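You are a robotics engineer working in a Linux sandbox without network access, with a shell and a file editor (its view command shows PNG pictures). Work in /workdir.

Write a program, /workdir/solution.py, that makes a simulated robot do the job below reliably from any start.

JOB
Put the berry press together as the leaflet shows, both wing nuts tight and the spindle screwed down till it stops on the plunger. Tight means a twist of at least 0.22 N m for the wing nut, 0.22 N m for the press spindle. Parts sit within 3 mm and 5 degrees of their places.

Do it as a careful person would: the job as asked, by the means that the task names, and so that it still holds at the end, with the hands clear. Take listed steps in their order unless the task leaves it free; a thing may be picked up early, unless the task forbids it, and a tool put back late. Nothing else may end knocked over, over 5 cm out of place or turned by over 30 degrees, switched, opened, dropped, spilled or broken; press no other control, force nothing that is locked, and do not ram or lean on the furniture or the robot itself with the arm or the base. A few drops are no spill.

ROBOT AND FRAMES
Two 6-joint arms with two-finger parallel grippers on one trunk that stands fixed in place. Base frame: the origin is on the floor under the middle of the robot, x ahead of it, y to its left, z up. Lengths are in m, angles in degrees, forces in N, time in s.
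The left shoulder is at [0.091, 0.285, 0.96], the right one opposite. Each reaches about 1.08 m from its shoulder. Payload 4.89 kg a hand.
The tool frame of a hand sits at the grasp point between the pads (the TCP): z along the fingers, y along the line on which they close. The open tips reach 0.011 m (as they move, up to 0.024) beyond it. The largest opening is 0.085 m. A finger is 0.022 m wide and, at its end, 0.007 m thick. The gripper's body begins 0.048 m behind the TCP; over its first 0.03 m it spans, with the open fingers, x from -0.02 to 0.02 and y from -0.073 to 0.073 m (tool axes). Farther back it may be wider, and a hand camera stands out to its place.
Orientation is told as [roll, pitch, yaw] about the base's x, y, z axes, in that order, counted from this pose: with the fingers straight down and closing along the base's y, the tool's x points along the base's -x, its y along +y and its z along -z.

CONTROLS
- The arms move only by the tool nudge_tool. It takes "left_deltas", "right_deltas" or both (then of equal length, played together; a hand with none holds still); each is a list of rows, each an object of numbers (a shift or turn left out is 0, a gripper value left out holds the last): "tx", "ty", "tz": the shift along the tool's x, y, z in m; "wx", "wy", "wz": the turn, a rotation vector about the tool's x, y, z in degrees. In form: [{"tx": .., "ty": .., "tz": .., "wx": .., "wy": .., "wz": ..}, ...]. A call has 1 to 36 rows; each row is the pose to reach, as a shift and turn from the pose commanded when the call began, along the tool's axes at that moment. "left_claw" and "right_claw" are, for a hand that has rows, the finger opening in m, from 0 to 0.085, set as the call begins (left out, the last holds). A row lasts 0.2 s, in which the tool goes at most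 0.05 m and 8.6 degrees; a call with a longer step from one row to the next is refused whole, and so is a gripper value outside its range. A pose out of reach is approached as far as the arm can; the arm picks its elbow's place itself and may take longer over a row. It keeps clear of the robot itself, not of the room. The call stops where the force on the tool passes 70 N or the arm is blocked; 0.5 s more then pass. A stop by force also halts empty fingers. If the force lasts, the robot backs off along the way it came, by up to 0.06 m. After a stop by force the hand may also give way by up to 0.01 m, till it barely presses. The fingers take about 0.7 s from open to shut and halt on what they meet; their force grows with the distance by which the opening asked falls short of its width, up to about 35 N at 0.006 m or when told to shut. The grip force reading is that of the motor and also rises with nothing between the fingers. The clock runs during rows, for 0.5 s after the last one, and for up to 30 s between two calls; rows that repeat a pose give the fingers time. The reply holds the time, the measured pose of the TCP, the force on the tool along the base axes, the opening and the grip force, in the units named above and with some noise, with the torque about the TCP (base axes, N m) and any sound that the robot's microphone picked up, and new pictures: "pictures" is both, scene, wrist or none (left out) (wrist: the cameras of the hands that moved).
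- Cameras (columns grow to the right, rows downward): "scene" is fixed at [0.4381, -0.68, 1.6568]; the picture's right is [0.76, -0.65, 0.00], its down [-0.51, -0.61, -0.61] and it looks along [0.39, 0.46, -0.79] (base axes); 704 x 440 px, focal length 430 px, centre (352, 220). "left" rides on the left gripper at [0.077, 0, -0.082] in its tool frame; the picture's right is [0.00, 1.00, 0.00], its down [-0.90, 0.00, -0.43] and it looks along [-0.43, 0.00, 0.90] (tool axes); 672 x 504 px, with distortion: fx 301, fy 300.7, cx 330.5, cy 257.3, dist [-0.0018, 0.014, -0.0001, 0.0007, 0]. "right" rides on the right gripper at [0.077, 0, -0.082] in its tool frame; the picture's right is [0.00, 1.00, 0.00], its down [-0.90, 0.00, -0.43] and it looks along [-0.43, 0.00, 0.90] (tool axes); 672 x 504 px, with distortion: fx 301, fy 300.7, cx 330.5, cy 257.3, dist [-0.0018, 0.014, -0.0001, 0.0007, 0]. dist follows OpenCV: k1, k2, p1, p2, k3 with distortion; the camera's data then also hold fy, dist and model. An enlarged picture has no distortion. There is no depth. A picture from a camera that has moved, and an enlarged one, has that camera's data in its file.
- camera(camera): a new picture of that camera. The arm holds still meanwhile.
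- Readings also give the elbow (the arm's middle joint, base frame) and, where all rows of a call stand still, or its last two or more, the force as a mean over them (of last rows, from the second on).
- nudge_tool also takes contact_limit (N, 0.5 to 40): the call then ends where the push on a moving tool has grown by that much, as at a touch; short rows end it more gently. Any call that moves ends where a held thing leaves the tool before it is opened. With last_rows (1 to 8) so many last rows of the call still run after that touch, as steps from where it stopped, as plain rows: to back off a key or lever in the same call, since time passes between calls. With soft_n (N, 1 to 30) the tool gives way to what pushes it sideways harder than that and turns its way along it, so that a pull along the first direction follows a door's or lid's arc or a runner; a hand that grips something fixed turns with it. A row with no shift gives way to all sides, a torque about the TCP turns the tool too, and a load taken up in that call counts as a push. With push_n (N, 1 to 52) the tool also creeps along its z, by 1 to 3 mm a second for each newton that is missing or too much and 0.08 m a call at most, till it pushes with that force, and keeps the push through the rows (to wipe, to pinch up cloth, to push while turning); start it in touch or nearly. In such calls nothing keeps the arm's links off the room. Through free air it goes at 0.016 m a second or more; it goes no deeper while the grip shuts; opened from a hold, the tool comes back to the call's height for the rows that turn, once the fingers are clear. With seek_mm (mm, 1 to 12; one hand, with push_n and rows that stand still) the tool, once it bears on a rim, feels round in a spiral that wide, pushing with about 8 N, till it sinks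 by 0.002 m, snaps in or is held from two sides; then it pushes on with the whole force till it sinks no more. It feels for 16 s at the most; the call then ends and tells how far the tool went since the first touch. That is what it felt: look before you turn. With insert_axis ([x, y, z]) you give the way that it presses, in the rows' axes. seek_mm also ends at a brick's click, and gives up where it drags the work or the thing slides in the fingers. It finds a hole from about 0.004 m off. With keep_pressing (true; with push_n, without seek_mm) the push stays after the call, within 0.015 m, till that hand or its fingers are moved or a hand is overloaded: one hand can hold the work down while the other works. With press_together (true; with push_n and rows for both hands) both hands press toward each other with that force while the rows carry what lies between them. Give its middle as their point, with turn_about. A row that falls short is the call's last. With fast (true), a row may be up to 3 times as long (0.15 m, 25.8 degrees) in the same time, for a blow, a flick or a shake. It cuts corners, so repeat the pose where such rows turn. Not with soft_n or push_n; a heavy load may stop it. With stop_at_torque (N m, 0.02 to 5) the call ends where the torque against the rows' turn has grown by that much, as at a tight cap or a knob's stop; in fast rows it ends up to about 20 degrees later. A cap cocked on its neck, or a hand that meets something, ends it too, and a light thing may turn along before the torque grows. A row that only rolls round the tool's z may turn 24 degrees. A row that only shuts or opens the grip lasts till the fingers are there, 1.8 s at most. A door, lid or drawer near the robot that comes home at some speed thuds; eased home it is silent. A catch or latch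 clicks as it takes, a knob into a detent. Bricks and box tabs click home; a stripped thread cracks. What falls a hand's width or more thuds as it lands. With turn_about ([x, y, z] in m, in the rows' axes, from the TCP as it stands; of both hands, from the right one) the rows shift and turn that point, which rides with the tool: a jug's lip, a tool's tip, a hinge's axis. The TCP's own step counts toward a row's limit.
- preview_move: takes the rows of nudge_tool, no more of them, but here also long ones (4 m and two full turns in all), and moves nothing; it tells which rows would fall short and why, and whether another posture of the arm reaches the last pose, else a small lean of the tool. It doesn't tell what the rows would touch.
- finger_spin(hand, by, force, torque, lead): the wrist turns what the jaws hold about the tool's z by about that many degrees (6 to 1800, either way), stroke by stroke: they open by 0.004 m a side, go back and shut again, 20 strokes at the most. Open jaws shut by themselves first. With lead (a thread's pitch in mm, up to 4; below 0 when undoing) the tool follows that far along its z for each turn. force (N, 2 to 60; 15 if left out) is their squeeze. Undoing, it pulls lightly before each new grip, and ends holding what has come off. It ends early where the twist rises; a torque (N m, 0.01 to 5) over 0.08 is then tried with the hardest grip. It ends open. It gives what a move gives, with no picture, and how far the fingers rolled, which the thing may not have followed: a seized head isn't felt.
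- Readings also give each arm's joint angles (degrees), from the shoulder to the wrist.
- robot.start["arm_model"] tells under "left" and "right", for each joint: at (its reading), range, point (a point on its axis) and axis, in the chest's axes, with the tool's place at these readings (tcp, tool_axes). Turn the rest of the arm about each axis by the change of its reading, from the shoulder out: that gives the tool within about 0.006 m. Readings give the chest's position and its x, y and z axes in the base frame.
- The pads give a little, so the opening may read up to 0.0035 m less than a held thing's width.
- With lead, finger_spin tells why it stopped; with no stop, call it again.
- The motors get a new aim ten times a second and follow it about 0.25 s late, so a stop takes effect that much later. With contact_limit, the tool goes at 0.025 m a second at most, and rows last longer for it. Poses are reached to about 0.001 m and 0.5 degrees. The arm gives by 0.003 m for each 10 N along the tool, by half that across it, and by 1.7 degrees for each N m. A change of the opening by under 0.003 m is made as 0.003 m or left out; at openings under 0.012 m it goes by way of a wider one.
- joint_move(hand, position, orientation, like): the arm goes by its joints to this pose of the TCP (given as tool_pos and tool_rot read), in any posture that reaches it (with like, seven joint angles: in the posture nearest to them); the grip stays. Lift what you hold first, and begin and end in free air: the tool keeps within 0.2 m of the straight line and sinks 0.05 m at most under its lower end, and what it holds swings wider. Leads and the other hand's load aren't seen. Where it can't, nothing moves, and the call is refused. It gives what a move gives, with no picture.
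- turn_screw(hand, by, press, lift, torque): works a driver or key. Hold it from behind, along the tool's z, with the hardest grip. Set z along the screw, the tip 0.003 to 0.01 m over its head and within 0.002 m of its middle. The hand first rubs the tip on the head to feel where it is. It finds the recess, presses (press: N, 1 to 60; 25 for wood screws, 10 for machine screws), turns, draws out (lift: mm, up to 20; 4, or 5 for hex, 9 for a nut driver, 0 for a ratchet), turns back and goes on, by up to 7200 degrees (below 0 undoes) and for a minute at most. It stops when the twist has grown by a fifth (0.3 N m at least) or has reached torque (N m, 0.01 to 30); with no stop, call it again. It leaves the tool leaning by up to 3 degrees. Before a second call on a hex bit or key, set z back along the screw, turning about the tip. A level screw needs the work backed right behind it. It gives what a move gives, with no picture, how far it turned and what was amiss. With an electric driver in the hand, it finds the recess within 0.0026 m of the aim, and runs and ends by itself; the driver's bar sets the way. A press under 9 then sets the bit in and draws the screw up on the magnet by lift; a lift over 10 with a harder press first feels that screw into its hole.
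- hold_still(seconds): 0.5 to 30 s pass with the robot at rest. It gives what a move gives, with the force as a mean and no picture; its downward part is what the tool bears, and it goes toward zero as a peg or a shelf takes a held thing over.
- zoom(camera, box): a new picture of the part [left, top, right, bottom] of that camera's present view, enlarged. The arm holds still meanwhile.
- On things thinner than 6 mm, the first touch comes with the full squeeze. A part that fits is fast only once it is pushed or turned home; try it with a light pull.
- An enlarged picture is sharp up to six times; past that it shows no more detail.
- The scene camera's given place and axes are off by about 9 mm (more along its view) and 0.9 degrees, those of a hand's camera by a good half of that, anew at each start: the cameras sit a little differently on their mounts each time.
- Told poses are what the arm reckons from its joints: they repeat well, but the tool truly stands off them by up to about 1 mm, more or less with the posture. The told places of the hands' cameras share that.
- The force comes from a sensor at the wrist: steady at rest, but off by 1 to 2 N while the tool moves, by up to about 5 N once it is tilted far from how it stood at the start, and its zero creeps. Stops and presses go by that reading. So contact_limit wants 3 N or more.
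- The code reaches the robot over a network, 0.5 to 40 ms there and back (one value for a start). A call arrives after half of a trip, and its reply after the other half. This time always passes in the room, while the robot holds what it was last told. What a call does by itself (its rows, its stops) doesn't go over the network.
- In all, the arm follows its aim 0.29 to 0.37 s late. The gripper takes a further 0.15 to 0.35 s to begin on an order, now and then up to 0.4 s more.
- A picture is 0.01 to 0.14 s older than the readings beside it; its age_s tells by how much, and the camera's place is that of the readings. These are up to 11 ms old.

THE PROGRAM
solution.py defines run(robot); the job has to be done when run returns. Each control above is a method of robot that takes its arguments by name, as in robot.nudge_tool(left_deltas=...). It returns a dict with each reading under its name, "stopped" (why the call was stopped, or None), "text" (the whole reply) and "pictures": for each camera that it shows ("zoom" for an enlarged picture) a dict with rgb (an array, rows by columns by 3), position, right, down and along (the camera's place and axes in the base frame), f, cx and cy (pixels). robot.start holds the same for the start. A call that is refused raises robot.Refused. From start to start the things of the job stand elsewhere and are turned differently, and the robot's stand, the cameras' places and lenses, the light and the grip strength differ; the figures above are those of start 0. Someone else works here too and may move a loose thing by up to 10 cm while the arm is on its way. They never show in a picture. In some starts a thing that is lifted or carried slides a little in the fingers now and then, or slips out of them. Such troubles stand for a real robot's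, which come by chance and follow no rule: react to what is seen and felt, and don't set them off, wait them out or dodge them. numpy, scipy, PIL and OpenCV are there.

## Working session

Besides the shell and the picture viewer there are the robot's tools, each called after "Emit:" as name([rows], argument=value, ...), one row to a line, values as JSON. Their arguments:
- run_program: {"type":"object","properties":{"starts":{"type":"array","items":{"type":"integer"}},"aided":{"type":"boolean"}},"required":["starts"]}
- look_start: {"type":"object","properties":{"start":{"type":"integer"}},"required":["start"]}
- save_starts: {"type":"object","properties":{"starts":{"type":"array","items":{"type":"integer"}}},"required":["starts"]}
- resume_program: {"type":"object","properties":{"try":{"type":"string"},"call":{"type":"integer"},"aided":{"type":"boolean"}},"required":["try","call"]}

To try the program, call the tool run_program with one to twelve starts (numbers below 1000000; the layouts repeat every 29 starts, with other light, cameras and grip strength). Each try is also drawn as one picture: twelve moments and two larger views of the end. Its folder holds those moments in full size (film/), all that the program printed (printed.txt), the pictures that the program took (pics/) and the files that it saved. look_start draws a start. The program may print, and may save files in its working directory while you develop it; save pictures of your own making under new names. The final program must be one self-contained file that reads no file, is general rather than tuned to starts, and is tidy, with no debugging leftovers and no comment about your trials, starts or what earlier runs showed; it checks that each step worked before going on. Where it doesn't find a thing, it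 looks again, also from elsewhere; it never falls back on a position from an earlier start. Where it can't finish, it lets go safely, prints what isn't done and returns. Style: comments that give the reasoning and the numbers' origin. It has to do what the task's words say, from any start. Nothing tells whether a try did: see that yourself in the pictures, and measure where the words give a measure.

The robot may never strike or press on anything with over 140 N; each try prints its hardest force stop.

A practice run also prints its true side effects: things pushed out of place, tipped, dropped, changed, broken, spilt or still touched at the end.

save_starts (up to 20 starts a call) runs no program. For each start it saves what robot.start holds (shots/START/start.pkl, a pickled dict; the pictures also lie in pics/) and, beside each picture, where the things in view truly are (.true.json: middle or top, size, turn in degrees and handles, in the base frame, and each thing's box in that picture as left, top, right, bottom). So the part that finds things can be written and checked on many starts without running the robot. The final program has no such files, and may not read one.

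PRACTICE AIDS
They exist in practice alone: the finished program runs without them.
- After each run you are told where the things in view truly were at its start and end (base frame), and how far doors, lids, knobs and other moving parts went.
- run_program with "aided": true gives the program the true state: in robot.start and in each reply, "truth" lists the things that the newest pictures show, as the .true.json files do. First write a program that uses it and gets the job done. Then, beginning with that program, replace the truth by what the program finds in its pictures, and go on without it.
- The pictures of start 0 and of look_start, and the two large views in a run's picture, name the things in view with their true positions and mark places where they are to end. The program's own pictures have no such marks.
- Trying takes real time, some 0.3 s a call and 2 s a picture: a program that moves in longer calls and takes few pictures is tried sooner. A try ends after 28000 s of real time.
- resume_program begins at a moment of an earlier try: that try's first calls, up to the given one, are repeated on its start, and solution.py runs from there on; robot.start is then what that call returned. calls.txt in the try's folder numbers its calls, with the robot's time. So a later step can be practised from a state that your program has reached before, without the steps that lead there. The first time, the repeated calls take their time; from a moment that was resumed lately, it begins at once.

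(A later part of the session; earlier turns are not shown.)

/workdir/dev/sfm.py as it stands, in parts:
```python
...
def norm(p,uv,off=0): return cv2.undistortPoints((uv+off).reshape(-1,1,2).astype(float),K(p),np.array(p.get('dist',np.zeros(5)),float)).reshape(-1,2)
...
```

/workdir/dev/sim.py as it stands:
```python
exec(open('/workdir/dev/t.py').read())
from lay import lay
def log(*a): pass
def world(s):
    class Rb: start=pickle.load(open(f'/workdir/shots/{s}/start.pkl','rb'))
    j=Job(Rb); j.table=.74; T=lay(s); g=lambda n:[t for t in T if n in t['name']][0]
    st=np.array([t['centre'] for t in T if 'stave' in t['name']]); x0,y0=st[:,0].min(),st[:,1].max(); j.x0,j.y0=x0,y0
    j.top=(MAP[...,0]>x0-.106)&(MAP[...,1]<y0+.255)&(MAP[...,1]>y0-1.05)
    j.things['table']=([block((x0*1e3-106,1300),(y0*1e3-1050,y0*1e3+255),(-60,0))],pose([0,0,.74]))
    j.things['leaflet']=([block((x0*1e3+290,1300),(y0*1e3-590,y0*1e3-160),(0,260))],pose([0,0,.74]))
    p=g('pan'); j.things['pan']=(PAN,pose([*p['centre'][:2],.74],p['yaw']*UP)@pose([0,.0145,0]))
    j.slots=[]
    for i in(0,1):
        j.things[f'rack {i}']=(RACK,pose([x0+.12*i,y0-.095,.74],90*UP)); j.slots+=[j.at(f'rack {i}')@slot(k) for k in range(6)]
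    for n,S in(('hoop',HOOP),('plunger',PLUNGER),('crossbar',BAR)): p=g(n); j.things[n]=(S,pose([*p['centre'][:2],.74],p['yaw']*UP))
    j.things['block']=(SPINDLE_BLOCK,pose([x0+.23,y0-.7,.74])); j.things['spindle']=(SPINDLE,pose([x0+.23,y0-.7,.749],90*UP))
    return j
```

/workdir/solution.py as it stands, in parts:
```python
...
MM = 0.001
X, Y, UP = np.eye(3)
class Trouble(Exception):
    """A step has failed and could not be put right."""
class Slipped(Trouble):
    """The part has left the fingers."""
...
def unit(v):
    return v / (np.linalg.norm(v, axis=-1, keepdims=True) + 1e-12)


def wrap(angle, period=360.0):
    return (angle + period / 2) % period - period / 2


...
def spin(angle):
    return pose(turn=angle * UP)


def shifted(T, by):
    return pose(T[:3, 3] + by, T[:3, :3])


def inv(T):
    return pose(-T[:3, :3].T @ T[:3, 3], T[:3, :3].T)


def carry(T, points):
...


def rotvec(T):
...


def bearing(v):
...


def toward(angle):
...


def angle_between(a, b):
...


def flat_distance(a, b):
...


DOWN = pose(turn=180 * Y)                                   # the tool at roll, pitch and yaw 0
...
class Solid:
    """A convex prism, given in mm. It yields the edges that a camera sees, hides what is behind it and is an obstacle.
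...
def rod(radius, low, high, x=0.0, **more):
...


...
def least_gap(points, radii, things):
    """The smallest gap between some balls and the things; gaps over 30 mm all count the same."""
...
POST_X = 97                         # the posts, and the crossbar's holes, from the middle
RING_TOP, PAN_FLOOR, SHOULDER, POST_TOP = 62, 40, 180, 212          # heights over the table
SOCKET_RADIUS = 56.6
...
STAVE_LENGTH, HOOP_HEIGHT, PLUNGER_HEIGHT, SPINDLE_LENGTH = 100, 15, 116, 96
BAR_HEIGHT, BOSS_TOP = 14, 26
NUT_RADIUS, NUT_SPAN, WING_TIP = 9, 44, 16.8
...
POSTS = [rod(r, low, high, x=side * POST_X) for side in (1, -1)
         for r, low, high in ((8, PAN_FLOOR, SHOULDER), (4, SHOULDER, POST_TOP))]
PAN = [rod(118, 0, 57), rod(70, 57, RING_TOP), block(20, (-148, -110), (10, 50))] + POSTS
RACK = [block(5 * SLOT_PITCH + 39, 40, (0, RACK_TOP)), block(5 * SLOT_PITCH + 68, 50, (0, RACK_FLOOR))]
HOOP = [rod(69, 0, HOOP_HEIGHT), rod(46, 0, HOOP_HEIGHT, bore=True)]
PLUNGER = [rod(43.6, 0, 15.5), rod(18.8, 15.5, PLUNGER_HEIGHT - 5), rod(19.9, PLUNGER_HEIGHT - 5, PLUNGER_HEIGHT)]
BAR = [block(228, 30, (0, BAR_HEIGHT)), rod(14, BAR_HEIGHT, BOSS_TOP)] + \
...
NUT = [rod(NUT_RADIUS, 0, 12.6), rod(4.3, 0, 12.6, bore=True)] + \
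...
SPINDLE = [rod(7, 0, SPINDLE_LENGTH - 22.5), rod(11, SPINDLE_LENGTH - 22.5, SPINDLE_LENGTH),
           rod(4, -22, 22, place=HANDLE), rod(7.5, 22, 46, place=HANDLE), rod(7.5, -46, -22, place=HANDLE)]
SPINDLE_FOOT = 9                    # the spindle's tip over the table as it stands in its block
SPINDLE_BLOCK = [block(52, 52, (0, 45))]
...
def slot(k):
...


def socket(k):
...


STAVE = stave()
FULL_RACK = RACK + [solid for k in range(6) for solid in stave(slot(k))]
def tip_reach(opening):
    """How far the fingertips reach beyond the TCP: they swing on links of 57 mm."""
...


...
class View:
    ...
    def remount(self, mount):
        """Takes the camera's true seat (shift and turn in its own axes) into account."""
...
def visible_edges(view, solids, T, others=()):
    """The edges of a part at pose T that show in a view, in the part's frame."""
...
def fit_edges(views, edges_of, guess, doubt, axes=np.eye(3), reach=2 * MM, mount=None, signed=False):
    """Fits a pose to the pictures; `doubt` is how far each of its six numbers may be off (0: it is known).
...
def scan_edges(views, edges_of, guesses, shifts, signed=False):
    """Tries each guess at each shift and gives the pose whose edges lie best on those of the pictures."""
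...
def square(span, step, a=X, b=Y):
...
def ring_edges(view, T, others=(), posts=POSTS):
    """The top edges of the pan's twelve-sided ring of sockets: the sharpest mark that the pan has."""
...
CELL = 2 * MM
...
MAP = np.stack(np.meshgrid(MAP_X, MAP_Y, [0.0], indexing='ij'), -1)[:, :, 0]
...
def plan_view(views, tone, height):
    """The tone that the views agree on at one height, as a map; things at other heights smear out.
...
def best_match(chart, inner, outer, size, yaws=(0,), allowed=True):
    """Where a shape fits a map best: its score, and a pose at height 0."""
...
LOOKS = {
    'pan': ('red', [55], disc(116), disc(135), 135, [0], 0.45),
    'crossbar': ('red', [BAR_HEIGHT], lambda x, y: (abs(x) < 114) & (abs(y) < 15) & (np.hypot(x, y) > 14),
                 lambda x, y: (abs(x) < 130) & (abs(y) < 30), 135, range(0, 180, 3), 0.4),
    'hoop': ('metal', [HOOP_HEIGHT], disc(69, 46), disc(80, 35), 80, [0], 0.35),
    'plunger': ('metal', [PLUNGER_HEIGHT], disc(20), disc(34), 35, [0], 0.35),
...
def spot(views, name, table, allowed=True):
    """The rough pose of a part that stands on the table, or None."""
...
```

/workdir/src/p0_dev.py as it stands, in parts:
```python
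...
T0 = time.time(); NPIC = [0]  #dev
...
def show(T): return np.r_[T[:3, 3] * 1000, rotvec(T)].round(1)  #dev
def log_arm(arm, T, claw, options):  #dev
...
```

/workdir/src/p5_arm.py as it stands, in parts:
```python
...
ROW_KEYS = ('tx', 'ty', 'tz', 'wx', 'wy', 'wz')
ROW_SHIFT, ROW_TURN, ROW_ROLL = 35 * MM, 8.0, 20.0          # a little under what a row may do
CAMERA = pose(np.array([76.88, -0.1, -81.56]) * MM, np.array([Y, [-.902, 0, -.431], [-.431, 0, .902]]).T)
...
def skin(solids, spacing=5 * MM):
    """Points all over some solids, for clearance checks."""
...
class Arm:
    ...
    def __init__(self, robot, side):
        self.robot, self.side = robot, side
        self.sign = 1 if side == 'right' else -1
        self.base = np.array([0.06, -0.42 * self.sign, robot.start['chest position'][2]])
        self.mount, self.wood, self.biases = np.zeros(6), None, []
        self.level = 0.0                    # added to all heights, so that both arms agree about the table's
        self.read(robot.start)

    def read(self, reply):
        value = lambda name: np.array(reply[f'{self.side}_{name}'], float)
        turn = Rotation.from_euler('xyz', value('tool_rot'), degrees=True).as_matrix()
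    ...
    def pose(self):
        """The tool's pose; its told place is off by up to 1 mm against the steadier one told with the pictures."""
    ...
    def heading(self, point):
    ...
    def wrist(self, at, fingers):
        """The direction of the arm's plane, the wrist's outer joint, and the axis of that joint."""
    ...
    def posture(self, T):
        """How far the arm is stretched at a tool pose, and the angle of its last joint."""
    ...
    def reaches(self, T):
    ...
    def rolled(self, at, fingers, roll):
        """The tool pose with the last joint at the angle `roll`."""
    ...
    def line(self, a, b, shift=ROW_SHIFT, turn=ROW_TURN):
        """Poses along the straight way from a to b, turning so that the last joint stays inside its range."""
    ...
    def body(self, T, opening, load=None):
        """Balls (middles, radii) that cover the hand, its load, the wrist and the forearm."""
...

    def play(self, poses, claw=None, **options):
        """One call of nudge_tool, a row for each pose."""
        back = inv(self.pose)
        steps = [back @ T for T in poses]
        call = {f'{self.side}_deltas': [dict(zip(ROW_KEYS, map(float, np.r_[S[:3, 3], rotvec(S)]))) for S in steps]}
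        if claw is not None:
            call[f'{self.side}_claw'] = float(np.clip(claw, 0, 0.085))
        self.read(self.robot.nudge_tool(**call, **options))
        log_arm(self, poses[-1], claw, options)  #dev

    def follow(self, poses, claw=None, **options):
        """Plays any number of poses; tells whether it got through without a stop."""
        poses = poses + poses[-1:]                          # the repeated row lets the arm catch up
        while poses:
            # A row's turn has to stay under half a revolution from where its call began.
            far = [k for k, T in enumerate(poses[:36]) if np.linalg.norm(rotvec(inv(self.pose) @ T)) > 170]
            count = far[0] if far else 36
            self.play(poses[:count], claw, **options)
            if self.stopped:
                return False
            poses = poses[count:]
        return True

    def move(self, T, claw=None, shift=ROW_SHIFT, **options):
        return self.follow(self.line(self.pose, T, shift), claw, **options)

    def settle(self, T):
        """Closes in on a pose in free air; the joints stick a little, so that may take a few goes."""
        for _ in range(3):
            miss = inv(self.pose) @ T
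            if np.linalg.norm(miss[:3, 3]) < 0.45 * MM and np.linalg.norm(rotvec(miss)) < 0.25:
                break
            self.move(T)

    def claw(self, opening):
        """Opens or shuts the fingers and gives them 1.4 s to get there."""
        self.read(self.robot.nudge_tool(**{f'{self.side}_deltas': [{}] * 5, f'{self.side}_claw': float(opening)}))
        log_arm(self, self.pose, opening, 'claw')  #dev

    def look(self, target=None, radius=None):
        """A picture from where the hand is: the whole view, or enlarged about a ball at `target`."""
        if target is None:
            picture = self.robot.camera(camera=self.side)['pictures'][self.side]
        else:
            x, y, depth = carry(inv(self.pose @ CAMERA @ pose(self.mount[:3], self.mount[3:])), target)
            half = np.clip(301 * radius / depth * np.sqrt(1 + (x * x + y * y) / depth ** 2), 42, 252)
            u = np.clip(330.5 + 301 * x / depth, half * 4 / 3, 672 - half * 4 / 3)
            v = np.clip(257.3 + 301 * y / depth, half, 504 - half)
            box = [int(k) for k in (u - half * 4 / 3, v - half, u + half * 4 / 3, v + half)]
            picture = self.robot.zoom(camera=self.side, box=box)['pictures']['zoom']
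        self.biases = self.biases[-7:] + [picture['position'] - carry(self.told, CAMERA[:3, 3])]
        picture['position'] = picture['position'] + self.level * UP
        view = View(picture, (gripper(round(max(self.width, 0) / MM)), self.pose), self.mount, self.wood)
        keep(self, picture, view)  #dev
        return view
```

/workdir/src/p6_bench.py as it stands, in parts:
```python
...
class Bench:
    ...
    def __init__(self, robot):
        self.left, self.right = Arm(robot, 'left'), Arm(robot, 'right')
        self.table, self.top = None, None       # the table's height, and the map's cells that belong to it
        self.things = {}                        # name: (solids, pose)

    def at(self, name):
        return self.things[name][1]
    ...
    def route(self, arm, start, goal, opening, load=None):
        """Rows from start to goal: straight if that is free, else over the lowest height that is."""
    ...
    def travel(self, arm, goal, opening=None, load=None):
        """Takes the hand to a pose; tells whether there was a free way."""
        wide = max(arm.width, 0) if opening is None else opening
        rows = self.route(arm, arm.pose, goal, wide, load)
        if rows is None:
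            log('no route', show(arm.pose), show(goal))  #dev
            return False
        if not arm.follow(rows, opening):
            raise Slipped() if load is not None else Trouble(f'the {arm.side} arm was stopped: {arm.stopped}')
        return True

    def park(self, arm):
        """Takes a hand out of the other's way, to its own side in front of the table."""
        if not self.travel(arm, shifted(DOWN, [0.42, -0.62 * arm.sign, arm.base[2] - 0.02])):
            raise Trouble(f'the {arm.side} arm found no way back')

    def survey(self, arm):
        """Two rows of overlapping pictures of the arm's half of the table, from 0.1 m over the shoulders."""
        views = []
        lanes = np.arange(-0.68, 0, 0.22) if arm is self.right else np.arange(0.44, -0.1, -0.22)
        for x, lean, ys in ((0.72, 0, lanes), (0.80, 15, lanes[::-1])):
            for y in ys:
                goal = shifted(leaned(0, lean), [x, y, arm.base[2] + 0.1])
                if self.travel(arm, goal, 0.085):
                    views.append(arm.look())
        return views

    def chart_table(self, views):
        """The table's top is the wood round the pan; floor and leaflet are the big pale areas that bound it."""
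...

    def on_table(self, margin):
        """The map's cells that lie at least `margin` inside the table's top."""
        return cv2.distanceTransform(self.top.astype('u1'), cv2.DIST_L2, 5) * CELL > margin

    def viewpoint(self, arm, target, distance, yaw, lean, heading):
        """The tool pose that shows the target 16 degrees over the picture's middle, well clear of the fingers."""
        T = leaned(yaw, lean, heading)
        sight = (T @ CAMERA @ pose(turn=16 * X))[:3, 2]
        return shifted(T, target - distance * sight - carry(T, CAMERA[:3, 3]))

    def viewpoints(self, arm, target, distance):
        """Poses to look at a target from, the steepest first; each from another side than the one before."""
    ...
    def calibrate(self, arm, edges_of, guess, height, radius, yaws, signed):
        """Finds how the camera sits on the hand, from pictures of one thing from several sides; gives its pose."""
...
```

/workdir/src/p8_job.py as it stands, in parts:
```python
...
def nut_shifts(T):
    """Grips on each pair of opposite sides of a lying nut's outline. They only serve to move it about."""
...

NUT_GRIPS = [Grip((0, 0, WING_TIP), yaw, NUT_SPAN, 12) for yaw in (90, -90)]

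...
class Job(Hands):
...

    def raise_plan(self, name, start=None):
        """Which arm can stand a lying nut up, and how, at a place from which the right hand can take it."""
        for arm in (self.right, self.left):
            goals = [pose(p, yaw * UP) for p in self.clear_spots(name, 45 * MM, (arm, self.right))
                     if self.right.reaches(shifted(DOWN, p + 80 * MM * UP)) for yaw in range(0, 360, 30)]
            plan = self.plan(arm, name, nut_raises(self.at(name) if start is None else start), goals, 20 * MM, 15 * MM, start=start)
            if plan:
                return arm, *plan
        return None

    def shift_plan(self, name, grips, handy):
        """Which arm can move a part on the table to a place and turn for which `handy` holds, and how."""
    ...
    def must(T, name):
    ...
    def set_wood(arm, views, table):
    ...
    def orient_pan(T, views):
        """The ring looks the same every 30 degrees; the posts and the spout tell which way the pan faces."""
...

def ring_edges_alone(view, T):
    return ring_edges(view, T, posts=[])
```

```bash
cd /workdir; cp -r src src_old; python - <<'E'
import re
p='src/p5_arm.py'; s=open(p).read()
a=s.index("    def play(self"); b=s.index("    def look(self")
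s=s[:a]+'''    def play(self, poses, claw=None, **options):
        """One call of nudge_tool, a row for each pose."""
        rows, turn = [], np.zeros(3)
        for T in poses:
            step, last = inv(self.aim) @ T, turn
            turn = rotvec(step)
            if np.linalg.norm(turn - last) > 180:           # past half a revolution the turn goes on counting
                turn = turn - 360 * unit(turn)
            rows.append(dict(zip(ROW_KEYS, map(float, np.r_[step[:3, 3], turn]))))
        call = {f'{self.side}_deltas': rows}
        if claw is not None:
            call[f'{self.side}_claw'] = float(np.clip(claw, 0, 0.085))
        self.read(self.robot.nudge_tool(**call, **options))
        self.aim = self.pose if self.stopped or 'push_n' in options else poses[-1]
        log_arm(self, poses[-1], claw, options)  #dev

    def follow(self, poses, claw=None, **options):
        """Plays any number of poses; tells whether it got through without a stop."""
        poses = poses + poses[-1:]                          # the repeated row lets the arm catch up
        for first in range(0, len(poses), 32):
            self.play(poses[first:first + 32], claw, **options)
            if self.stopped:
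                return False
        # Rows count from the pose last commanded, which is not told. Reckoning it from the rows drifts, and the
        # measured pose scatters about it by 0.3 mm: halfway between the two is better than either.
        miss = inv(self.aim) @ self.pose
        self.aim = self.aim @ pose(miss[:3, 3] / 2, rotvec(miss) / 2)
        return True

    def move(self, T, claw=None, shift=ROW_SHIFT, **options):
        return self.follow(self.line(self.aim, T, shift), claw, **options)

    def settle(self, T):
        """Closes in on a pose in free air; the joints stick a little, so that may take a few goes."""
        for _ in range(3):
            miss = inv(self.pose) @ T
            if np.linalg.norm(miss[:3, 3]) < 0.5 * MM and np.linalg.norm(rotvec(miss)) < 0.3:
                break
            self.move(T)

    def rolls(self, T, by, step):
        """Rows that roll the tool from T about its fingers, clockwise as seen from the wrist."""
        count = int(abs(by) / step) + 1
        return [T @ spin(by * k / count) for k in range(1, count + 1)]

    def claw(self, opening):
        """Opens or shuts the fingers; a lone row that stands still lasts till they are there."""
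        self.play([self.aim], opening)

    def twist(self):
        """The twist about the vertical. A seated thread makes it chatter, so this is the middle one of five."""
        readings = []
        for _ in range(5):
            self.read(self.robot.hold_still(seconds=0.5))
            readings.append(self.torque[2])
        log('twist', readings)  #dev
        return np.median(readings)

'''+s[b:]
s=s.replace("""        self.read(robot.start)

""","""        self.read(robot.start)
        self.aim = self.pose                # the pose last commanded

""")
s=s.replace("""        self.biases = self.biases[-7:] + [picture['position'] - carry(self.told, CAMERA[:3, 3])]
""","""        before = self.pose
        self.biases = self.biases[-7:] + [picture['position'] - carry(self.told, CAMERA[:3, 3])]
        self.aim = shifted(self.aim, (self.pose - before)[:3, 3])
""")
open(p,'w').write(s)

p='src/p6_bench.py'; s=open(p).read()
s=s.replace("rows = self.route(arm, arm.pose, goal, wide, load)","rows = self.route(arm, arm.aim, goal, wide, load)")
a=s.index("    def park(self"); b=s.index("    def survey(self")
s=s[:a]+'''    def park(self, arm):
        """Takes a hand out of the other's way, to its own side in front of the table."""
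        rest = shifted(DOWN, [0.42, -0.62 * arm.sign, arm.base[2] - 0.02])
        if np.linalg.norm((arm.pose - rest)[:3, 3]) > 20 * MM and not self.travel(arm, rest):
            raise Trouble(f'the {arm.side} arm found no way back')

'''+s[b:]
s=s.replace('''        """Takes the hand to a pose; tells whether there was a free way."""
''','''        """Takes the hand to a pose; tells whether there was a free way. Only one arm is over the table at a time."""
        if self.busy not in (arm, None):
            other, self.busy = self.busy, None
            self.park(other)
        self.busy = arm
''')
s=s.replace("""        self.things = {}                        # name: (solids, pose)
""","""        self.things = {}                        # name: (solids, pose)
        self.busy = self.left                   # the arm that is over the table
""")
a=s.index("    def on_table(self"); b=s.index("    def viewpoint(self")
s=s[:a]+'''    def room(self, *ignore):
        """For each cell of the map, how far it is from the table's edge and from all that stands on the table."""
        vacant = self.top.astype('u1')
        for solids, T in self.others('table', *ignore):
            for solid in solids:
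                cells = (carry(T, solid.corners) - MAP[0, 0])[:, 1::-1] / CELL
                cv2.fillConvexPoly(vacant, cv2.convexHull(cells.round().astype('i4')), 0)
        return cv2.distanceTransform(vacant, cv2.DIST_L2, 5) * CELL

'''+s[b:]
open(p,'w').write(s)
E
cat > src/p7_hand.py <<'E'
# ------------------------------------------------------------------------------------------------ handling

FLAT = [2 * MM, 2 * MM, 0.3 * MM, 0, 0, 3]                  # the doubt about a part that rests on a known level,
ROLLING = [2 * MM, 2 * MM, 0.5 * MM, 3, 3, 3]               # about one that may have rolled or may lean,
THREADED = [0.4 * MM, 0.4 * MM, 2 * MM, 0.5, 0.5, 3]        # about one on its thread,
IN_PADS = [1.5 * MM, 0.4 * MM, 1.5 * MM, 0.5, 2, 0.5]       # and about one in the fingers, in tool axes


class Grip:
    """A way to hold a part: the tool's pose in the part's frame.

    The point `at` (mm) comes to lie between the pads, `depth` mm behind their tips. At yaw 0 the fingers close
    along the frame's y; `tilt` swings them about that line. `spare` is the gap at each pad before it shuts.
    """

    def __init__(self, at, yaw, width, depth, tilt=0, aside=0, spare=5, frame=np.eye(4), cost=None, least=None):
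        self.width, self.opening = width * MM, (width + 2 * spare) * MM
        self.least = (width - 4.5 if least is None else least) * MM      # the pads give by up to 3.5 mm
        self.pose = (frame @ pose(np.array(at) * MM) @ spin(yaw) @ DOWN @ pose(turn=tilt * Y)
                     @ pose([aside * MM, 0, depth * MM - tip_reach(self.width)]))
        self.cost = abs(tilt) / 5 if cost is None else cost

    def holds(self, arm):
        return self.least < arm.width < self.width + 4 * MM


def backed(T, by=40 * MM):
    return T @ pose([0, 0, -by])


def kind_of(name):
    return name.rstrip(' 0123456789')


def middle_of(solids):
    return (np.min([s.low for s in solids], 0) + np.max([s.high for s in solids], 0)) / 2


def radius_of(solids, flat=False):
    corners = np.vstack([s.corners for s in solids]) - middle_of(solids)
    return np.linalg.norm(corners[:, :2] if flat else corners, axis=1).max()


def postures(kind, rough):
    """The poses in which a part may be resting where it was spotted."""
    if kind == 'wing nut':
        # On its barrel, with the wings level or with one of them on the table (17.5 degrees); or standing.
        lying = [rough @ spin(yaw) @ pose([0, 12 * MM, NUT_RADIUS * MM], 90 * X) @ spin(roll)
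                 for yaw in range(0, 360, 12) for roll in (0, 17.5, -17.5)]
        return lying + [rough @ spin(yaw) for yaw in range(0, 180, 10)]
    if kind == 'spindle':
        return [shifted(rough, SPINDLE_FOOT * MM * UP) @ spin(yaw) for yaw in range(90, 270, 6)]
    return [rough @ spin(yaw) for yaw in ((0, -2, 2) if kind == 'crossbar' else (0,))]


class Hands(Bench):
    """Finding, taking, carrying and setting down."""

    held = None                 # the tool's pose in the frame of the part that it holds

    def middle(self, name):
        solids, T = self.things[name]
        return carry(T, middle_of(solids))

    def close_up(self, arm, solids, T, margin):
        return arm.look(carry(T, middle_of(solids)), radius_of(solids) + margin)

    def refit(self, arm, name, span, doubt, yaws=(0,), least=0.35):
        """Measures a known part in a close-up, near where it is believed to be; tells whether it is there."""
        solids, T = self.things[name]
        view, others, middle = self.close_up(arm, solids, T, span + 4 * MM), self.others(name, 'table'), self.middle(name)
        edges_of = lambda v, S: visible_edges(v, solids, S, others)
        guesses = [pose(middle, yaw * UP) @ shifted(T, -middle) for yaw in yaws]
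        shifts = square(span, 1.25 * MM) if doubt is not THREADED else np.outer(np.arange(-span, span, MM / 2), UP)
        S, quality, _ = fit_edges([view], edges_of, scan_edges([view], edges_of, guesses, shifts), doubt, reach=1.5 * MM)
        log('refit', name, view.n, show(S), 'moved', ((S - T)[:3, 3] * 1000).round(1), round(quality, 2))  #dev
        if quality > least:
            self.things[name] = (solids, S)
        return quality > least

    def sight(self, arm, name):
        """Looks for a loose part from up to three sides, within 0.14 m of where it was; tells whether it is there."""
        solids, kind = self.things[name][0], kind_of(name)
        last = self.middle(name)
        for T in islice(self.viewpoints(arm, last, 0.16 + radius_of(solids)), 3):
            if not self.travel(arm, T, 0.085):
                continue
            rough = spot([arm.look()], kind, self.table, (self.room(name, 'block') > 5 * MM) & (flat_distance(MAP, last) < 0.14))
            if rough is None:
                continue
            guesses = postures(kind, rough)
            self.things[name] = (solids, guesses[0])
            view, others = self.close_up(arm, solids, guesses[0], 15 * MM), self.others(name, 'table')
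            edges_of = lambda v, S: visible_edges(v, solids, S, others)
            T = scan_edges([view], edges_of, guesses, square(9 * MM, 1.5 * MM))
            T, quality, _ = fit_edges([view], edges_of, T, ROLLING if kind == 'wing nut' else FLAT)
            log('sight', name, view.n, show(rough), show(T), 'from last', ((rough[:3, 3] - last) * 1000).round(), round(quality, 2))  #dev
            if quality > 0.4:
                self.things[name] = (solids, T)
                return True
        return False

    def locate(self, name):
        """Measures a loose part afresh, as it may have been moved; if need be the whole table is searched."""
        solids, kind = self.things[name][0], kind_of(name)
        nearest = lambda: min((self.right, self.left), key=lambda arm: flat_distance(self.middle(name), arm.base))
        if self.sight(nearest(), name):
            return
        views = self.survey(self.left) + self.survey(self.right)
        allowed = self.room(name, 'block') > 5 * MM
        for _ in range(4):
            rough = spot(views, kind, self.table, allowed)
            if rough is None:
                break
            self.things[name] = (solids, postures(kind, rough)[0])
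            if self.sight(nearest(), name):
                return
            allowed = allowed & (flat_distance(MAP, rough[:3, 3]) > 40 * MM)
        raise Trouble(f'the {kind} was not found')

    def ease(self, arm, T, grip, rise, ignore):
        """How much room (mm) the open hand has at a pose and on its way there; None if it can't work there."""
        poses = [T, backed(T, 20 * MM), backed(T)]
        if not all(arm.reaches(S) for S in poses + [shifted(T, rise * UP)]):
            return None
        if self.gap(arm, T, grip.opening, ignore=ignore) < 0.5 * MM:
            return None
        gap = min(self.gap(arm, S, grip.opening, ignore=(*ignore, 'table')) for S in poses)
        return None if gap < 1.5 * MM else min(gap / MM, 10) - abs(arm.posture(T)[1]) / 100

    def plan(self, arm, name, grips, goals, lift, drop, ignore=(), start=None):
        """The grip and the goal that leave the most room where the part is taken and where it is put, or None."""
        best, start = (-np.inf, None), self.at(name) if start is None else start
        for grip in sorted(grips, key=lambda g: g.cost):
            if 20 - grip.cost < best[0]:
                break
            first = self.ease(arm, start @ grip.pose, grip, lift, (name,))
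            for goal in goals if first is not None else ():
                second = self.ease(arm, goal @ grip.pose, grip, drop, (name, *ignore))
                if second is not None and first + second - grip.cost > best[0]:
                    best = (first + second - grip.cost, (grip, goal))
                if second is not None and second > 8.5:
                    break
        return best[1]

    def clear_spots(self, name, radius, arms):
        """A few places on the table with `radius` free round them, the handiest for the given arms first."""
        spots = MAP[::10, ::10][self.room(name)[::10, ::10] > radius] + self.table * UP
        chosen = []
        for p in sorted(spots, key=lambda p: max(flat_distance(p, arm.base) for arm in arms)
                        + flat_distance(p, self.at(name)[:3, 3]) / 4):
            if all(flat_distance(p, q) > 50 * MM for q in chosen) and len(chosen) < 8:
                chosen.append(p)
        return chosen

    def take(self, arm, name, grip, lift):
        """Grips a part and lifts it; tells whether it was there."""
        if not self.travel(arm, backed(self.at(name) @ grip.pose), grip.opening):
            return False
        if not self.refit(arm, name, 2.5 * MM, FLAT, least=0.3):
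            return False
        pick = self.at(name) @ grip.pose
        arm.move(backed(pick, 20 * MM))
        if arm.move(pick, contact_limit=6) or np.linalg.norm((arm.pose - pick)[:3, 3]) < 2 * MM:
            arm.claw(0)
            if grip.holds(arm):
                self.held = inv(self.at(name)) @ arm.pose
                arm.move(shifted(arm.aim, lift * UP), shift=15 * MM)
                return True
        self.let_go(arm, grip)
        return False

    def in_hand(self, arm, name, grip):
        """Measures how a part sits in the fingers now. The pads leave it free to slide and swing between them."""
        solids, others, held = self.things[name][0], self.others(name, 'table'), self.held
        self.things[name] = (solids, arm.pose @ inv(held))
        if not grip.holds(arm):
            raise Slipped(f'the {kind_of(name)} slipped out of the fingers')
        view = self.close_up(arm, solids, self.at(name), 10 * MM)

        def edges_of(v, tool):
            points, tangents = visible_edges(v, solids, tool @ inv(held), others)
            return carry(inv(held), points), tangents @ held[:3, :3]

        axes = arm.pose[:3, :3]
        doubt = np.array(IN_PADS) * [1, 1, 1, 6 if name == 'hoop' else 1, 1, 1]
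        tool, quality, _ = fit_edges([view], edges_of, arm.pose, doubt, axes, reach=1.5 * MM)
        log('in hand', name, view.n, show(inv(arm.pose) @ tool), round(quality, 2))  #dev
        if quality < 0.6:
            swung = [arm.pose @ pose(turn=a * Y) for a in range(-15, 16, 3)]
            rough = scan_edges([view], edges_of, swung, square(10 * MM, MM, axes[:, 0], axes[:, 2]))
            slid, better, _ = fit_edges([view], edges_of, rough, doubt, axes, reach=1.5 * MM)
            log('   slid?', show(inv(arm.pose) @ slid), round(better, 2))  #dev
            if better > quality + 0.1:
                tool = slid
        self.held = held @ inv(tool) @ arm.pose

    def bring(self, arm, name, grip, goal):
        """Carries the held part to a pose in free air and lines it up there."""
        self.in_hand(arm, name, grip)
        solids, T = self.things.pop(name)
        try:
            arrived = self.travel(arm, goal @ self.held, load=carry(inv(self.held), skin(solids)))
        finally:
            self.things[name] = (solids, arm.pose @ inv(self.held))
        if not arrived:
            raise Trouble(f'there is no free way for the {kind_of(name)}')
        self.in_hand(arm, name, grip)
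        arm.settle(goal @ self.held)

    def lower(self, arm, goal, limit=9):
        """Lowers the held part till something bears it; tells how far short of the goal that was."""
        T = goal @ self.held
        arm.move(shifted(T, -2.5 * MM * UP), contact_limit=limit)
        log('short %.1f' % ((arm.pose - T)[2, 3] * 1000))  #dev
        return (arm.pose - T)[2, 3]

    def seat(self, arm, name, grip, goal, drop):
        """Sets the held part into its place from `drop` above. If it bears on a rim it feels for the hole."""
        for _ in range(3):
            self.bring(arm, name, grip, shifted(goal, drop * UP))
            short = self.lower(arm, goal)
            if short > 3 * MM and grip.holds(arm):
                arm.play([arm.aim] * 3, push_n=10, seek_mm=5, insert_axis=list(-arm.pose[2, :3]))
                log(arm.reply['text'].split('\n')[-1])  #dev
                short = self.lower(arm, goal) if (arm.pose - goal @ self.held)[2, 3] < short - 1.5 * MM else short
            if short < 3 * MM and grip.holds(arm):
                self.things[name] = (self.things[name][0], goal)
                return
            arm.move(shifted(arm.aim, (drop - short) * UP), shift=15 * MM)
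        raise Trouble(f'the {kind_of(name)} would not go into its place')

    def let_go(self, arm, grip):
        arm.claw(grip.opening)
        self.held = None
        arm.move(backed(arm.aim), shift=15 * MM)

    def transfer(self, arm, name, grip, goal, lift, drop):
        """Takes a part to a goal and lets go of it; tells whether it is seen there afterwards."""
        log('TRANSFER', arm.side, name, show(self.at(name)), '->', show(goal), 'grip', show(grip.pose))  #dev
        if not self.take(arm, name, grip, lift):
            return False
        self.seat(arm, name, grip, goal, drop)
        self.let_go(arm, grip)
        return self.refit(arm, name, 2.5 * MM, ROLLING, least=0.3)


E
python - <<'E'
s=open('/workdir/src_old/p8_job.py').read()
head=s[:s.index("NUT_GRIPS =")]
mid=s[s.index("    def raise_plan"):s.index("def ring_edges_alone")]
open('/workdir/src/p8_job.py','w').write(head+'''# The staves by the posts are held by their edges, as no finger fits between stave and post; the others by their
# faces, as no finger fits between two staves.
STAVE_EDGES = [Grip((0, 0, 86), yaw, 22, 10) for yaw in (0, 180)]
STAVE_FACES = [Grip((0, 0, 86), yaw, 12, 10, spare=4) for yaw in (90, -90)]
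HOOP_GRIPS = [Grip((0, 57.5, 8), yaw, 23, 6, frame=spin(a)) for a in range(0, 360, 30) for yaw in (0, 180)]
PLUNGER_GRIPS = [Grip((0, 0, 104), yaw, 39.8, 10, tilt) for yaw in range(0, 360, 30) for tilt in (0, 15, -15)]
BAR_GRIPS = [Grip((0, 0, 8), yaw, 30, 5, tilt) for yaw in (0, 180) for tilt in (0,)] + \\
            [Grip((0, 0, 22), yaw, 28, 2, tilt, np.sign(tilt) * 5, cost=3 + abs(tilt) / 5) for yaw in range(0, 360, 30)
             for tilt in (15, -15, 25, -25, 35, -35)]
NUT_GRIPS = [Grip((0, 0, 6), yaw, 2 * NUT_RADIUS, 3, spare=6) for yaw in (0, 180)]
HUB_GRIPS = [Grip((0, 0, 87), yaw, 22, 7, spare=8) for yaw in (0, 180)]
LEANING_HUB_GRIPS = [Grip((0, 0, 87), yaw + off, 22, 7, tilt) for yaw in (0, 180) for off in (22, -22)
                     for tilt in (10, -10, 15, -15, 20, -20, 25, -25, 30, -30)]


def all_round(T, step=30):
    return [T @ spin(a) for a in range(0, 360, step)]


class Job(Hands):
    """The leaflet's steps."""

    def look_round(self):
        """Finds the table and all parts, and calibrates both hand cameras."""
        left, right = self.left, self.right
        views = self.survey(right)
        self.set_wood(right, views, right.base[2] - 0.2)
        # Only at the table's true height do all pictures put the thin hoop in one place and at its size.
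        tone, (height,), *shape, _, _ = LOOKS['hoop']
        self.table = max(right.base[2] - np.arange(0.14, 0.32, 0.01),
                         key=lambda z: best_match(plan_view(views, tone, z + height * MM), *shape)[0])
        self.things['pan'] = ([rod(118, 0, POST_TOP)], self.must(spot(views, 'pan', self.table), 'pan'))
        T, close = self.calibrate(right, ring_edges_alone, self.at('pan'), RING_TOP * MM, 70 * MM, range(0, 30, 3), True)
        self.table = T[2, 3]
        for view in views:
            view.remount(right.mount)
        self.things['pan'] = (PAN, self.orient_pan(T, views + close))
        more = self.survey(left)
        self.set_wood(left, more, self.table)
        self.chart_table(views + more)
        for name in ('rack 0', 'rack 1'):
            self.things[name] = (FULL_RACK, self.must(spot(more, 'rack', self.table, self.room() > 35 * MM), 'stave rack'))
        front, rear = sorted(('rack 0', 'rack 1'), key=lambda name: self.at(name)[0, 3])
        rack_edges = lambda name: lambda v, S: visible_edges(v, FULL_RACK, S, self.others(name, 'table'))
        T, close = self.calibrate(left, rack_edges(front), self.at(front), 60 * MM, 110 * MM, (-2, -1, 0, 1, 2), False)
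        for view in more:
            view.remount(left.mount)
        guesses = [pose([*self.at(rear)[:2, 3], T[2, 3]], T[:3, :3]) @ spin(a) for a in (-2, -1, 0, 1, 2)]
        S = scan_edges(more, rack_edges(rear), guesses, square(15 * MM, 1.5 * MM))
        S, quality, _ = fit_edges(more + close, rack_edges(rear), S, FLAT)
        log('rack', show(S), quality)  #dev
        left.level = self.table - T[2, 3]
        left.aim = shifted(left.aim, left.level * UP)
        self.slots = []
        for name, rack in ((front, T), (rear, S)):
            self.things[name] = (RACK, shifted(rack, (self.table - rack[2, 3]) * UP))
            self.slots += [self.at(name) @ slot(k) for k in range(6)]
        for k, T in enumerate(self.slots):
            self.things[f'stave {k}'] = (STAVE, T)
        for name, solids in (('hoop', HOOP), ('plunger', PLUNGER), ('crossbar', BAR), ('spindle', SPINDLE)):
            rough = self.must(spot(views, name, self.table, self.room() > 10 * MM), name)
            self.things[name] = (solids, postures(name, rough)[0])
        self.things['block'] = (SPINDLE_BLOCK, pose(rough[:3, 3]))
        for name in ('wing nut 0', 'wing nut 1'):
            rough = spot(more, 'wing nut', self.table, self.room() > 8 * MM)
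            log('nut score', spot.score)  #dev
            self.things[name] = (NUT, postures('wing nut', self.must(rough, 'wing nut'))[0])
        for name, (solids, T) in self.things.items(): name[:5] != 'stave' and log(name, show(T))  #dev

    def pan_reach(self, T):
        """How far from the right arm's foot the farthest work on the pan lies."""
        posts = carry(T, np.outer([1, -1], POST_X * MM * X))
        return max(*flat_distance(posts, self.right.base), flat_distance(T[:3, 3], self.right.base) + SOCKET_RADIUS * MM)

    def drag_plan(self):
        """The shortest free pull that brings the pan in reach: the poses of the shut hand at its start and end."""
        arm, T = self.right, self.at('pan')
        room, others = self.room('pan'), self.others('pan', 'table')
        outline = carry(T, np.vstack([solid.corners for solid in PAN[:3]]))
        for length, aside in product(np.arange(0.02, 0.2, 0.01), (0, 12, -12, 24, -24, 36, -36, 48, -48, 60, -60)):
            way = toward(arm.heading(T[:3, 3]) + 180 + aside)
            goal = shifted(T, length * way)
            if self.pan_reach(goal) > WORK_REACH - 8 * MM or room.flat[flat_distance(MAP, goal[:3, 3]).argmin()] < 0.115:
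                continue
            gaps = [least_gap(outline + s * way, np.zeros(len(outline)), others) for s in np.linspace(0, length, 8)]
            if min(gaps) < min(12 * MM, gaps[0] - MM):
                continue
            # The shut fingers meet the ring's inner wall 33 mm from its middle, with their tips 8 mm over its floor.
            hook = T[:3, 3] + 33 * MM * way + (PAN_FLOOR * MM + 8 * MM + tip_reach(0)) * UP
            poses = [arm.rolled(hook, -UP, roll) for roll in range(-150, 151, 15)]
            pulls = [(shifted(S, -10 * MM * way), S, shifted(S, length * way)) for S in poses]
            clearance = lambda a, b, c: min(least_gap(*arm.body(a, 0), [(POSTS, T)]), least_gap(*arm.body(b, 0), [(POSTS, T)]),
                                            self.gap(arm, b, 0, ignore=['pan']), self.gap(arm, c, 0, ignore=['pan']))
            a, b, c = max(pulls, key=lambda pull: clearance(*pull))
            if clearance(a, b, c) > 6 * MM and arm.reaches(backed(a)):
                return a, c, goal
        raise Trouble('the pan is out of reach and hemmed in')

    def sight_pan(self):
        """Measures the pan afresh by its ring, from two sides."""
        arm, views, (_, T) = self.right, [], self.things['pan']
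        self.things['pan'] = ([rod(118, 0, POST_TOP)], T)
        for S in self.viewpoints(arm, T[:3, 3] + RING_TOP * MM * UP, 0.26):
            if len(views) < 2 and self.travel(arm, S, 0.085):
                views.append(arm.look(T[:3, 3] + RING_TOP * MM * UP, 150 * MM))
                S = scan_edges(views[-1:], ring_edges_alone, [T @ spin(a) for a in range(-15, 15, 3)], square(18 * MM, 1.5 * MM), True)
                T, quality, _ = fit_edges(views, ring_edges_alone, S, FLAT, signed=True)
                log('pan', views[-1].n, show(T), quality)  #dev
        if quality < 0.4:
            raise Trouble('the pan was not found')
        self.things['pan'] = (PAN, self.orient_pan(shifted(T, (self.table - T[2, 3]) * UP), views))

    def draw_pan_near(self):
        """Slides the pan along the table till the right hand reaches all of it with the fingers straight down."""
        arm = self.right
        for _ in range(4):
            if self.pan_reach(self.at('pan')) < WORK_REACH:
                return
            start, end, goal = self.drag_plan()
            log('DRAG', show(start), show(end))  #dev
            arm.claw(0)
            if self.travel(arm, backed(start)) and arm.move(start, contact_limit=8):
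                arm.move(end, shift=6 * MM)
                self.things['pan'] = (PAN, shifted(goal, (arm.pose - end)[:3, 3] * [1, 1, 0]))
                arm.move(shifted(arm.aim, -15 * MM * unit((end - start)[:3, 3])))
            arm.move(shifted(arm.aim, (start[2, 3] + 0.2 - arm.aim[2, 3]) * UP))
            self.sight_pan()
        raise Trouble('the pan would not slide')

    def racked(self):
        """The staves that are not in the pan yet, the nearest to the right arm first."""
        names = [name for name in self.things if kind_of(name) == 'stave' and name not in self.done]
        return sorted(names, key=lambda name: flat_distance(self.middle(name), self.right.base))

    def pass_staves(self):
        """The left hand moves staves that the right one can't reach into empty slots that it can."""
        handy = lambda name, T: any(self.ease(self.right, T @ g.pose, g, 30 * MM, [name]) is not None for g in STAVE_FACES)
        for name in [name for name in self.racked() if not handy(name, self.at(name))]:
            empty = [T for T in self.slots if handy(name, T)
                     and all(flat_distance(T[:3, 3], self.middle(other)) > 15 * MM for other in self.racked())]
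            plan = self.plan(self.left, name, STAVE_EDGES + STAVE_FACES, [S for T in empty for S in all_round(T, 180)], 30 * MM, 24 * MM)
            if plan and not self.transfer(self.left, name, *plan, 30 * MM, 24 * MM):
                raise Trouble('stave not passed')

    def set_staves(self):
        for k in (0, 6, 1, 2, 3, 4, 5, 7, 8, 9, 10, 11):
            for _ in range(4):
                grips, goals = STAVE_FACES if k % 6 else STAVE_EDGES, all_round(self.at('pan') @ socket(k), 180)
                plans = ((name, self.plan(self.right, name, grips, goals, 30 * MM, 28 * MM)) for name in self.racked())
                name, plan = next((found for found in plans if found[1]), (None, None))
                if plan is None:
                    self.pass_staves()
                elif self.transfer(self.right, name, *plan, 30 * MM, 28 * MM):
                    self.done.append(name)
                    break
                else:
                    raise Trouble('stave not set')
            else:
                raise Trouble('a stave could not be set')

    def install(self, name, grips, height, step, drop):
        """Puts a part on the pan's axis, `height` mm over the table."""
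        for _ in range(4):
            self.locate(name)
            plan = self.plan(self.right, name, grips, all_round(self.at('pan') @ pose(height * MM * UP), step), 20 * MM, drop)
            if plan is None:
                raise Trouble(f'the {name} is out of reach')
            if self.transfer(self.right, name, *plan, 20 * MM, drop):
                return
        raise Trouble(f'the {name} could not be put on')

    def set_hoop(self):
        self.install('hoop', HOOP_GRIPS, HOOP_SEAT, 30, 20 * MM)

    def set_plunger(self):
        self.install('plunger', PLUNGER_GRIPS, PAN_FLOOR, 30, 0.115)

    def set_crossbar(self):
        self.install('crossbar', BAR_GRIPS, SHOULDER, 180, 38 * MM)

    def regrip(self, name, grips, opening, rise):
        """Lets go of a part on its thread, turns the hand back as far as the wrist goes and grips it again."""
        arm = self.right
        arm.claw(opening)
        self.held = None
        rows = arm.line(arm.aim, backed(arm.aim, rise)) * 2
        grip = max(grips, key=lambda g: wrap(arm.posture(self.at(name) @ g.pose)[1] + 180 - STROKE_END + 180))
        return rows, grip

    def screw(self, name, grips, opening, rise, seated):
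        """Screws the held part down in half turns of the wrist and tightens it."""
        arm, solids = self.right, self.things[name][0]
        rose = False
        for stroke in range(60):
            before = arm.pose[2, 3]
            if rose:
                zero = arm.twist()
                while arm.posture(arm.pose)[1] > -STROKE_END and grips[0].holds(arm):
                    arm.follow(arm.rolls(arm.aim, 2.5, 3))
                    if arm.torque[2] - zero > 0.3 and arm.twist() - zero > TWIST:
                        self.things[name] = (solids, arm.pose @ inv(self.held))
                        self.let_go(arm, grips[0])
                        self.refit(arm, name, 3 * MM, THREADED, range(-30, 31, 6))
                        return
                rose = False
            elif angle_between(arm.pose[:3, 2], -UP) < 4:
                rose = not arm.follow(arm.rolls(arm.aim, arm.posture(arm.aim)[1] + STROKE_END, 15), push_n=4, stop_at_torque=0.12)
            self.things[name] = (solids, shifted(spin(bearing((arm.pose @ inv(self.held))[:3, 0])), self.at(name)[:3, 3] + (arm.pose[2, 3] - before) * UP))
            arm.claw(opening)
            rows = arm.line(arm.aim, backed(arm.aim, rise))
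            if stroke % 4 == 0 or rose:
                self.refit(arm, name, 4 * MM, THREADED, range(-30, 31, 6))
            T = max((self.at(name) @ grip.pose for grip in grips), key=lambda S: wrap(arm.posture(S)[1] + 180 - STROKE_END))
            rows += rows[-1:] + arm.rolls(rows[-1], arm.posture(rows[-1])[1] - arm.posture(T)[1], ROW_ROLL)
            rows += arm.line(rows[-1], backed(T, rise)) + [backed(T, rise)] + arm.line(backed(T, rise), T)
            arm.follow(rows)
            arm.claw(0)
            if not grips[0].holds(arm):
                raise Trouble('regrip failed')
            self.held = inv(self.at(name)) @ arm.pose
        raise Trouble(f'the {kind_of(name)} did not come tight')

    def stand_nut(self, name):
        """Gets a nut to stand, wings up, where the right hand can take it."""
        for _ in range(8):
            self.locate(name)
            T = self.at(name)
            if T[2, 2] > 0.9:
                if any(self.ease(self.right, T @ g.pose, g, 20 * MM, [name]) is not None for g in NUT_GRIPS):
                    return
                raise Trouble('standing nut out of reach')
            plan = self.raise_plan(name) or self.shift_plan(name, nut_shifts(T), lambda goal: self.raise_plan(name, goal))
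            if plan is None:
                raise Trouble('a wing nut lies where no hand can take it')
            self.transfer(plan[0], name, *plan[1:], 20 * MM, 15 * MM)
        raise Trouble('a wing nut would not stand')

    def set_nut(self, k):
        name, arm = f'wing nut {k}', self.right
        post = self.at('pan') @ pose([(1 - 2 * k) * POST_X * MM, 0, NUT_START * MM])
        for _ in range(4):
            self.stand_nut(name)
            plan = self.plan(arm, name, NUT_GRIPS, all_round(post), 20 * MM, 15 * MM)
            if plan and self.take(arm, name, plan[0], 20 * MM):
                self.seat(arm, name, *plan, 15 * MM)
                self.screw(name, NUT_GRIPS, 56 * MM, 0, SHOULDER + BAR_HEIGHT)
                return
        raise Trouble('a wing nut could not be put on')

    def set_spindle(self):
        arm, boss = self.right, self.at('pan') @ pose(SPINDLE_START * MM * UP)
        for _ in range(4):
            self.locate('spindle')
            plan = self.plan(arm, 'spindle', HUB_GRIPS + LEANING_HUB_GRIPS, all_round(boss), 42 * MM, 15 * MM)
            if plan and self.take(arm, 'spindle', plan[0], 42 * MM):
                self.seat(arm, 'spindle', *plan, 15 * MM)
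                self.screw('spindle', HUB_GRIPS, 38 * MM, 22 * MM, PAN_FLOOR + PLUNGER_HEIGHT)
                return
        raise Trouble('the spindle could not be put in')

'''+mid.replace("self.clear_spots(name, 45 * MM,","self.clear_spots(name, 42 * MM,")+'''def ring_edges_alone(view, T):
    return ring_edges(view, T, posts=[])


WORK_REACH, STROKE_END, TWIST, HOOP_SEAT, NUT_START, SPINDLE_START = 0.862, 160, 0.4, 128, 202, 198


def run(robot):
    robot = Counted(robot)  #dev
    job = Job(robot)
    job.done = []
    steps = [('finding the parts', job.look_round), ('drawing the pan near', job.draw_pan_near),
             ('the staves', job.set_staves), ('the hoop', job.set_hoop), ('the plunger', job.set_plunger),
             ('the crossbar', job.set_crossbar), ('the first wing nut', lambda: job.set_nut(0)),
             ('the second wing nut', lambda: job.set_nut(1)), ('the spindle', job.set_spindle),
             ('clearing the hands', lambda: job.park(job.busy))]
    for k, (name, step) in enumerate(steps):
        if skip(job, robot, k): continue  #dev
        try:
            step()
        except (Trouble, robot.Refused) as trouble:
            log('GAVE UP', traceback.format_exc())  #dev
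            print(f'Gave up: {trouble}. Not done:', ', '.join(name for name, _ in steps[k:]))
            return
''')
E
cat >> src/p0_dev.py <<'E'
import traceback, base64  #dev
STATE = None  #dev
class Counted:  #dev
    def __init__(self, robot): self.r, self.n, self.start, self.Refused = robot, 0, robot.start, robot.Refused  #dev
    def __getattr__(self, k):  #dev
        def f(**a): self.n += 1; return getattr(self.r, k)(**a)  #dev
        return f  #dev
def skip(job, robot, k):  #dev
    models = dict(PAN=PAN, RACK=RACK, HOOP=HOOP, PLUNGER=PLUNGER, BAR=BAR, NUT=NUT, SPINDLE=SPINDLE, STAVE=STAVE, SPINDLE_BLOCK=SPINDLE_BLOCK)  #dev
    arms = dict(left=job.left, right=job.right)  #dev
    if STATE:  #dev
        st = pickle.loads(base64.b64decode(STATE))  #dev
        if k < st['k']: return True  #dev
        if k == st['k']:  #dev
            robot.n = st['n']; job.__dict__.update(st['job']); job.busy = arms[st['busy']]  #dev
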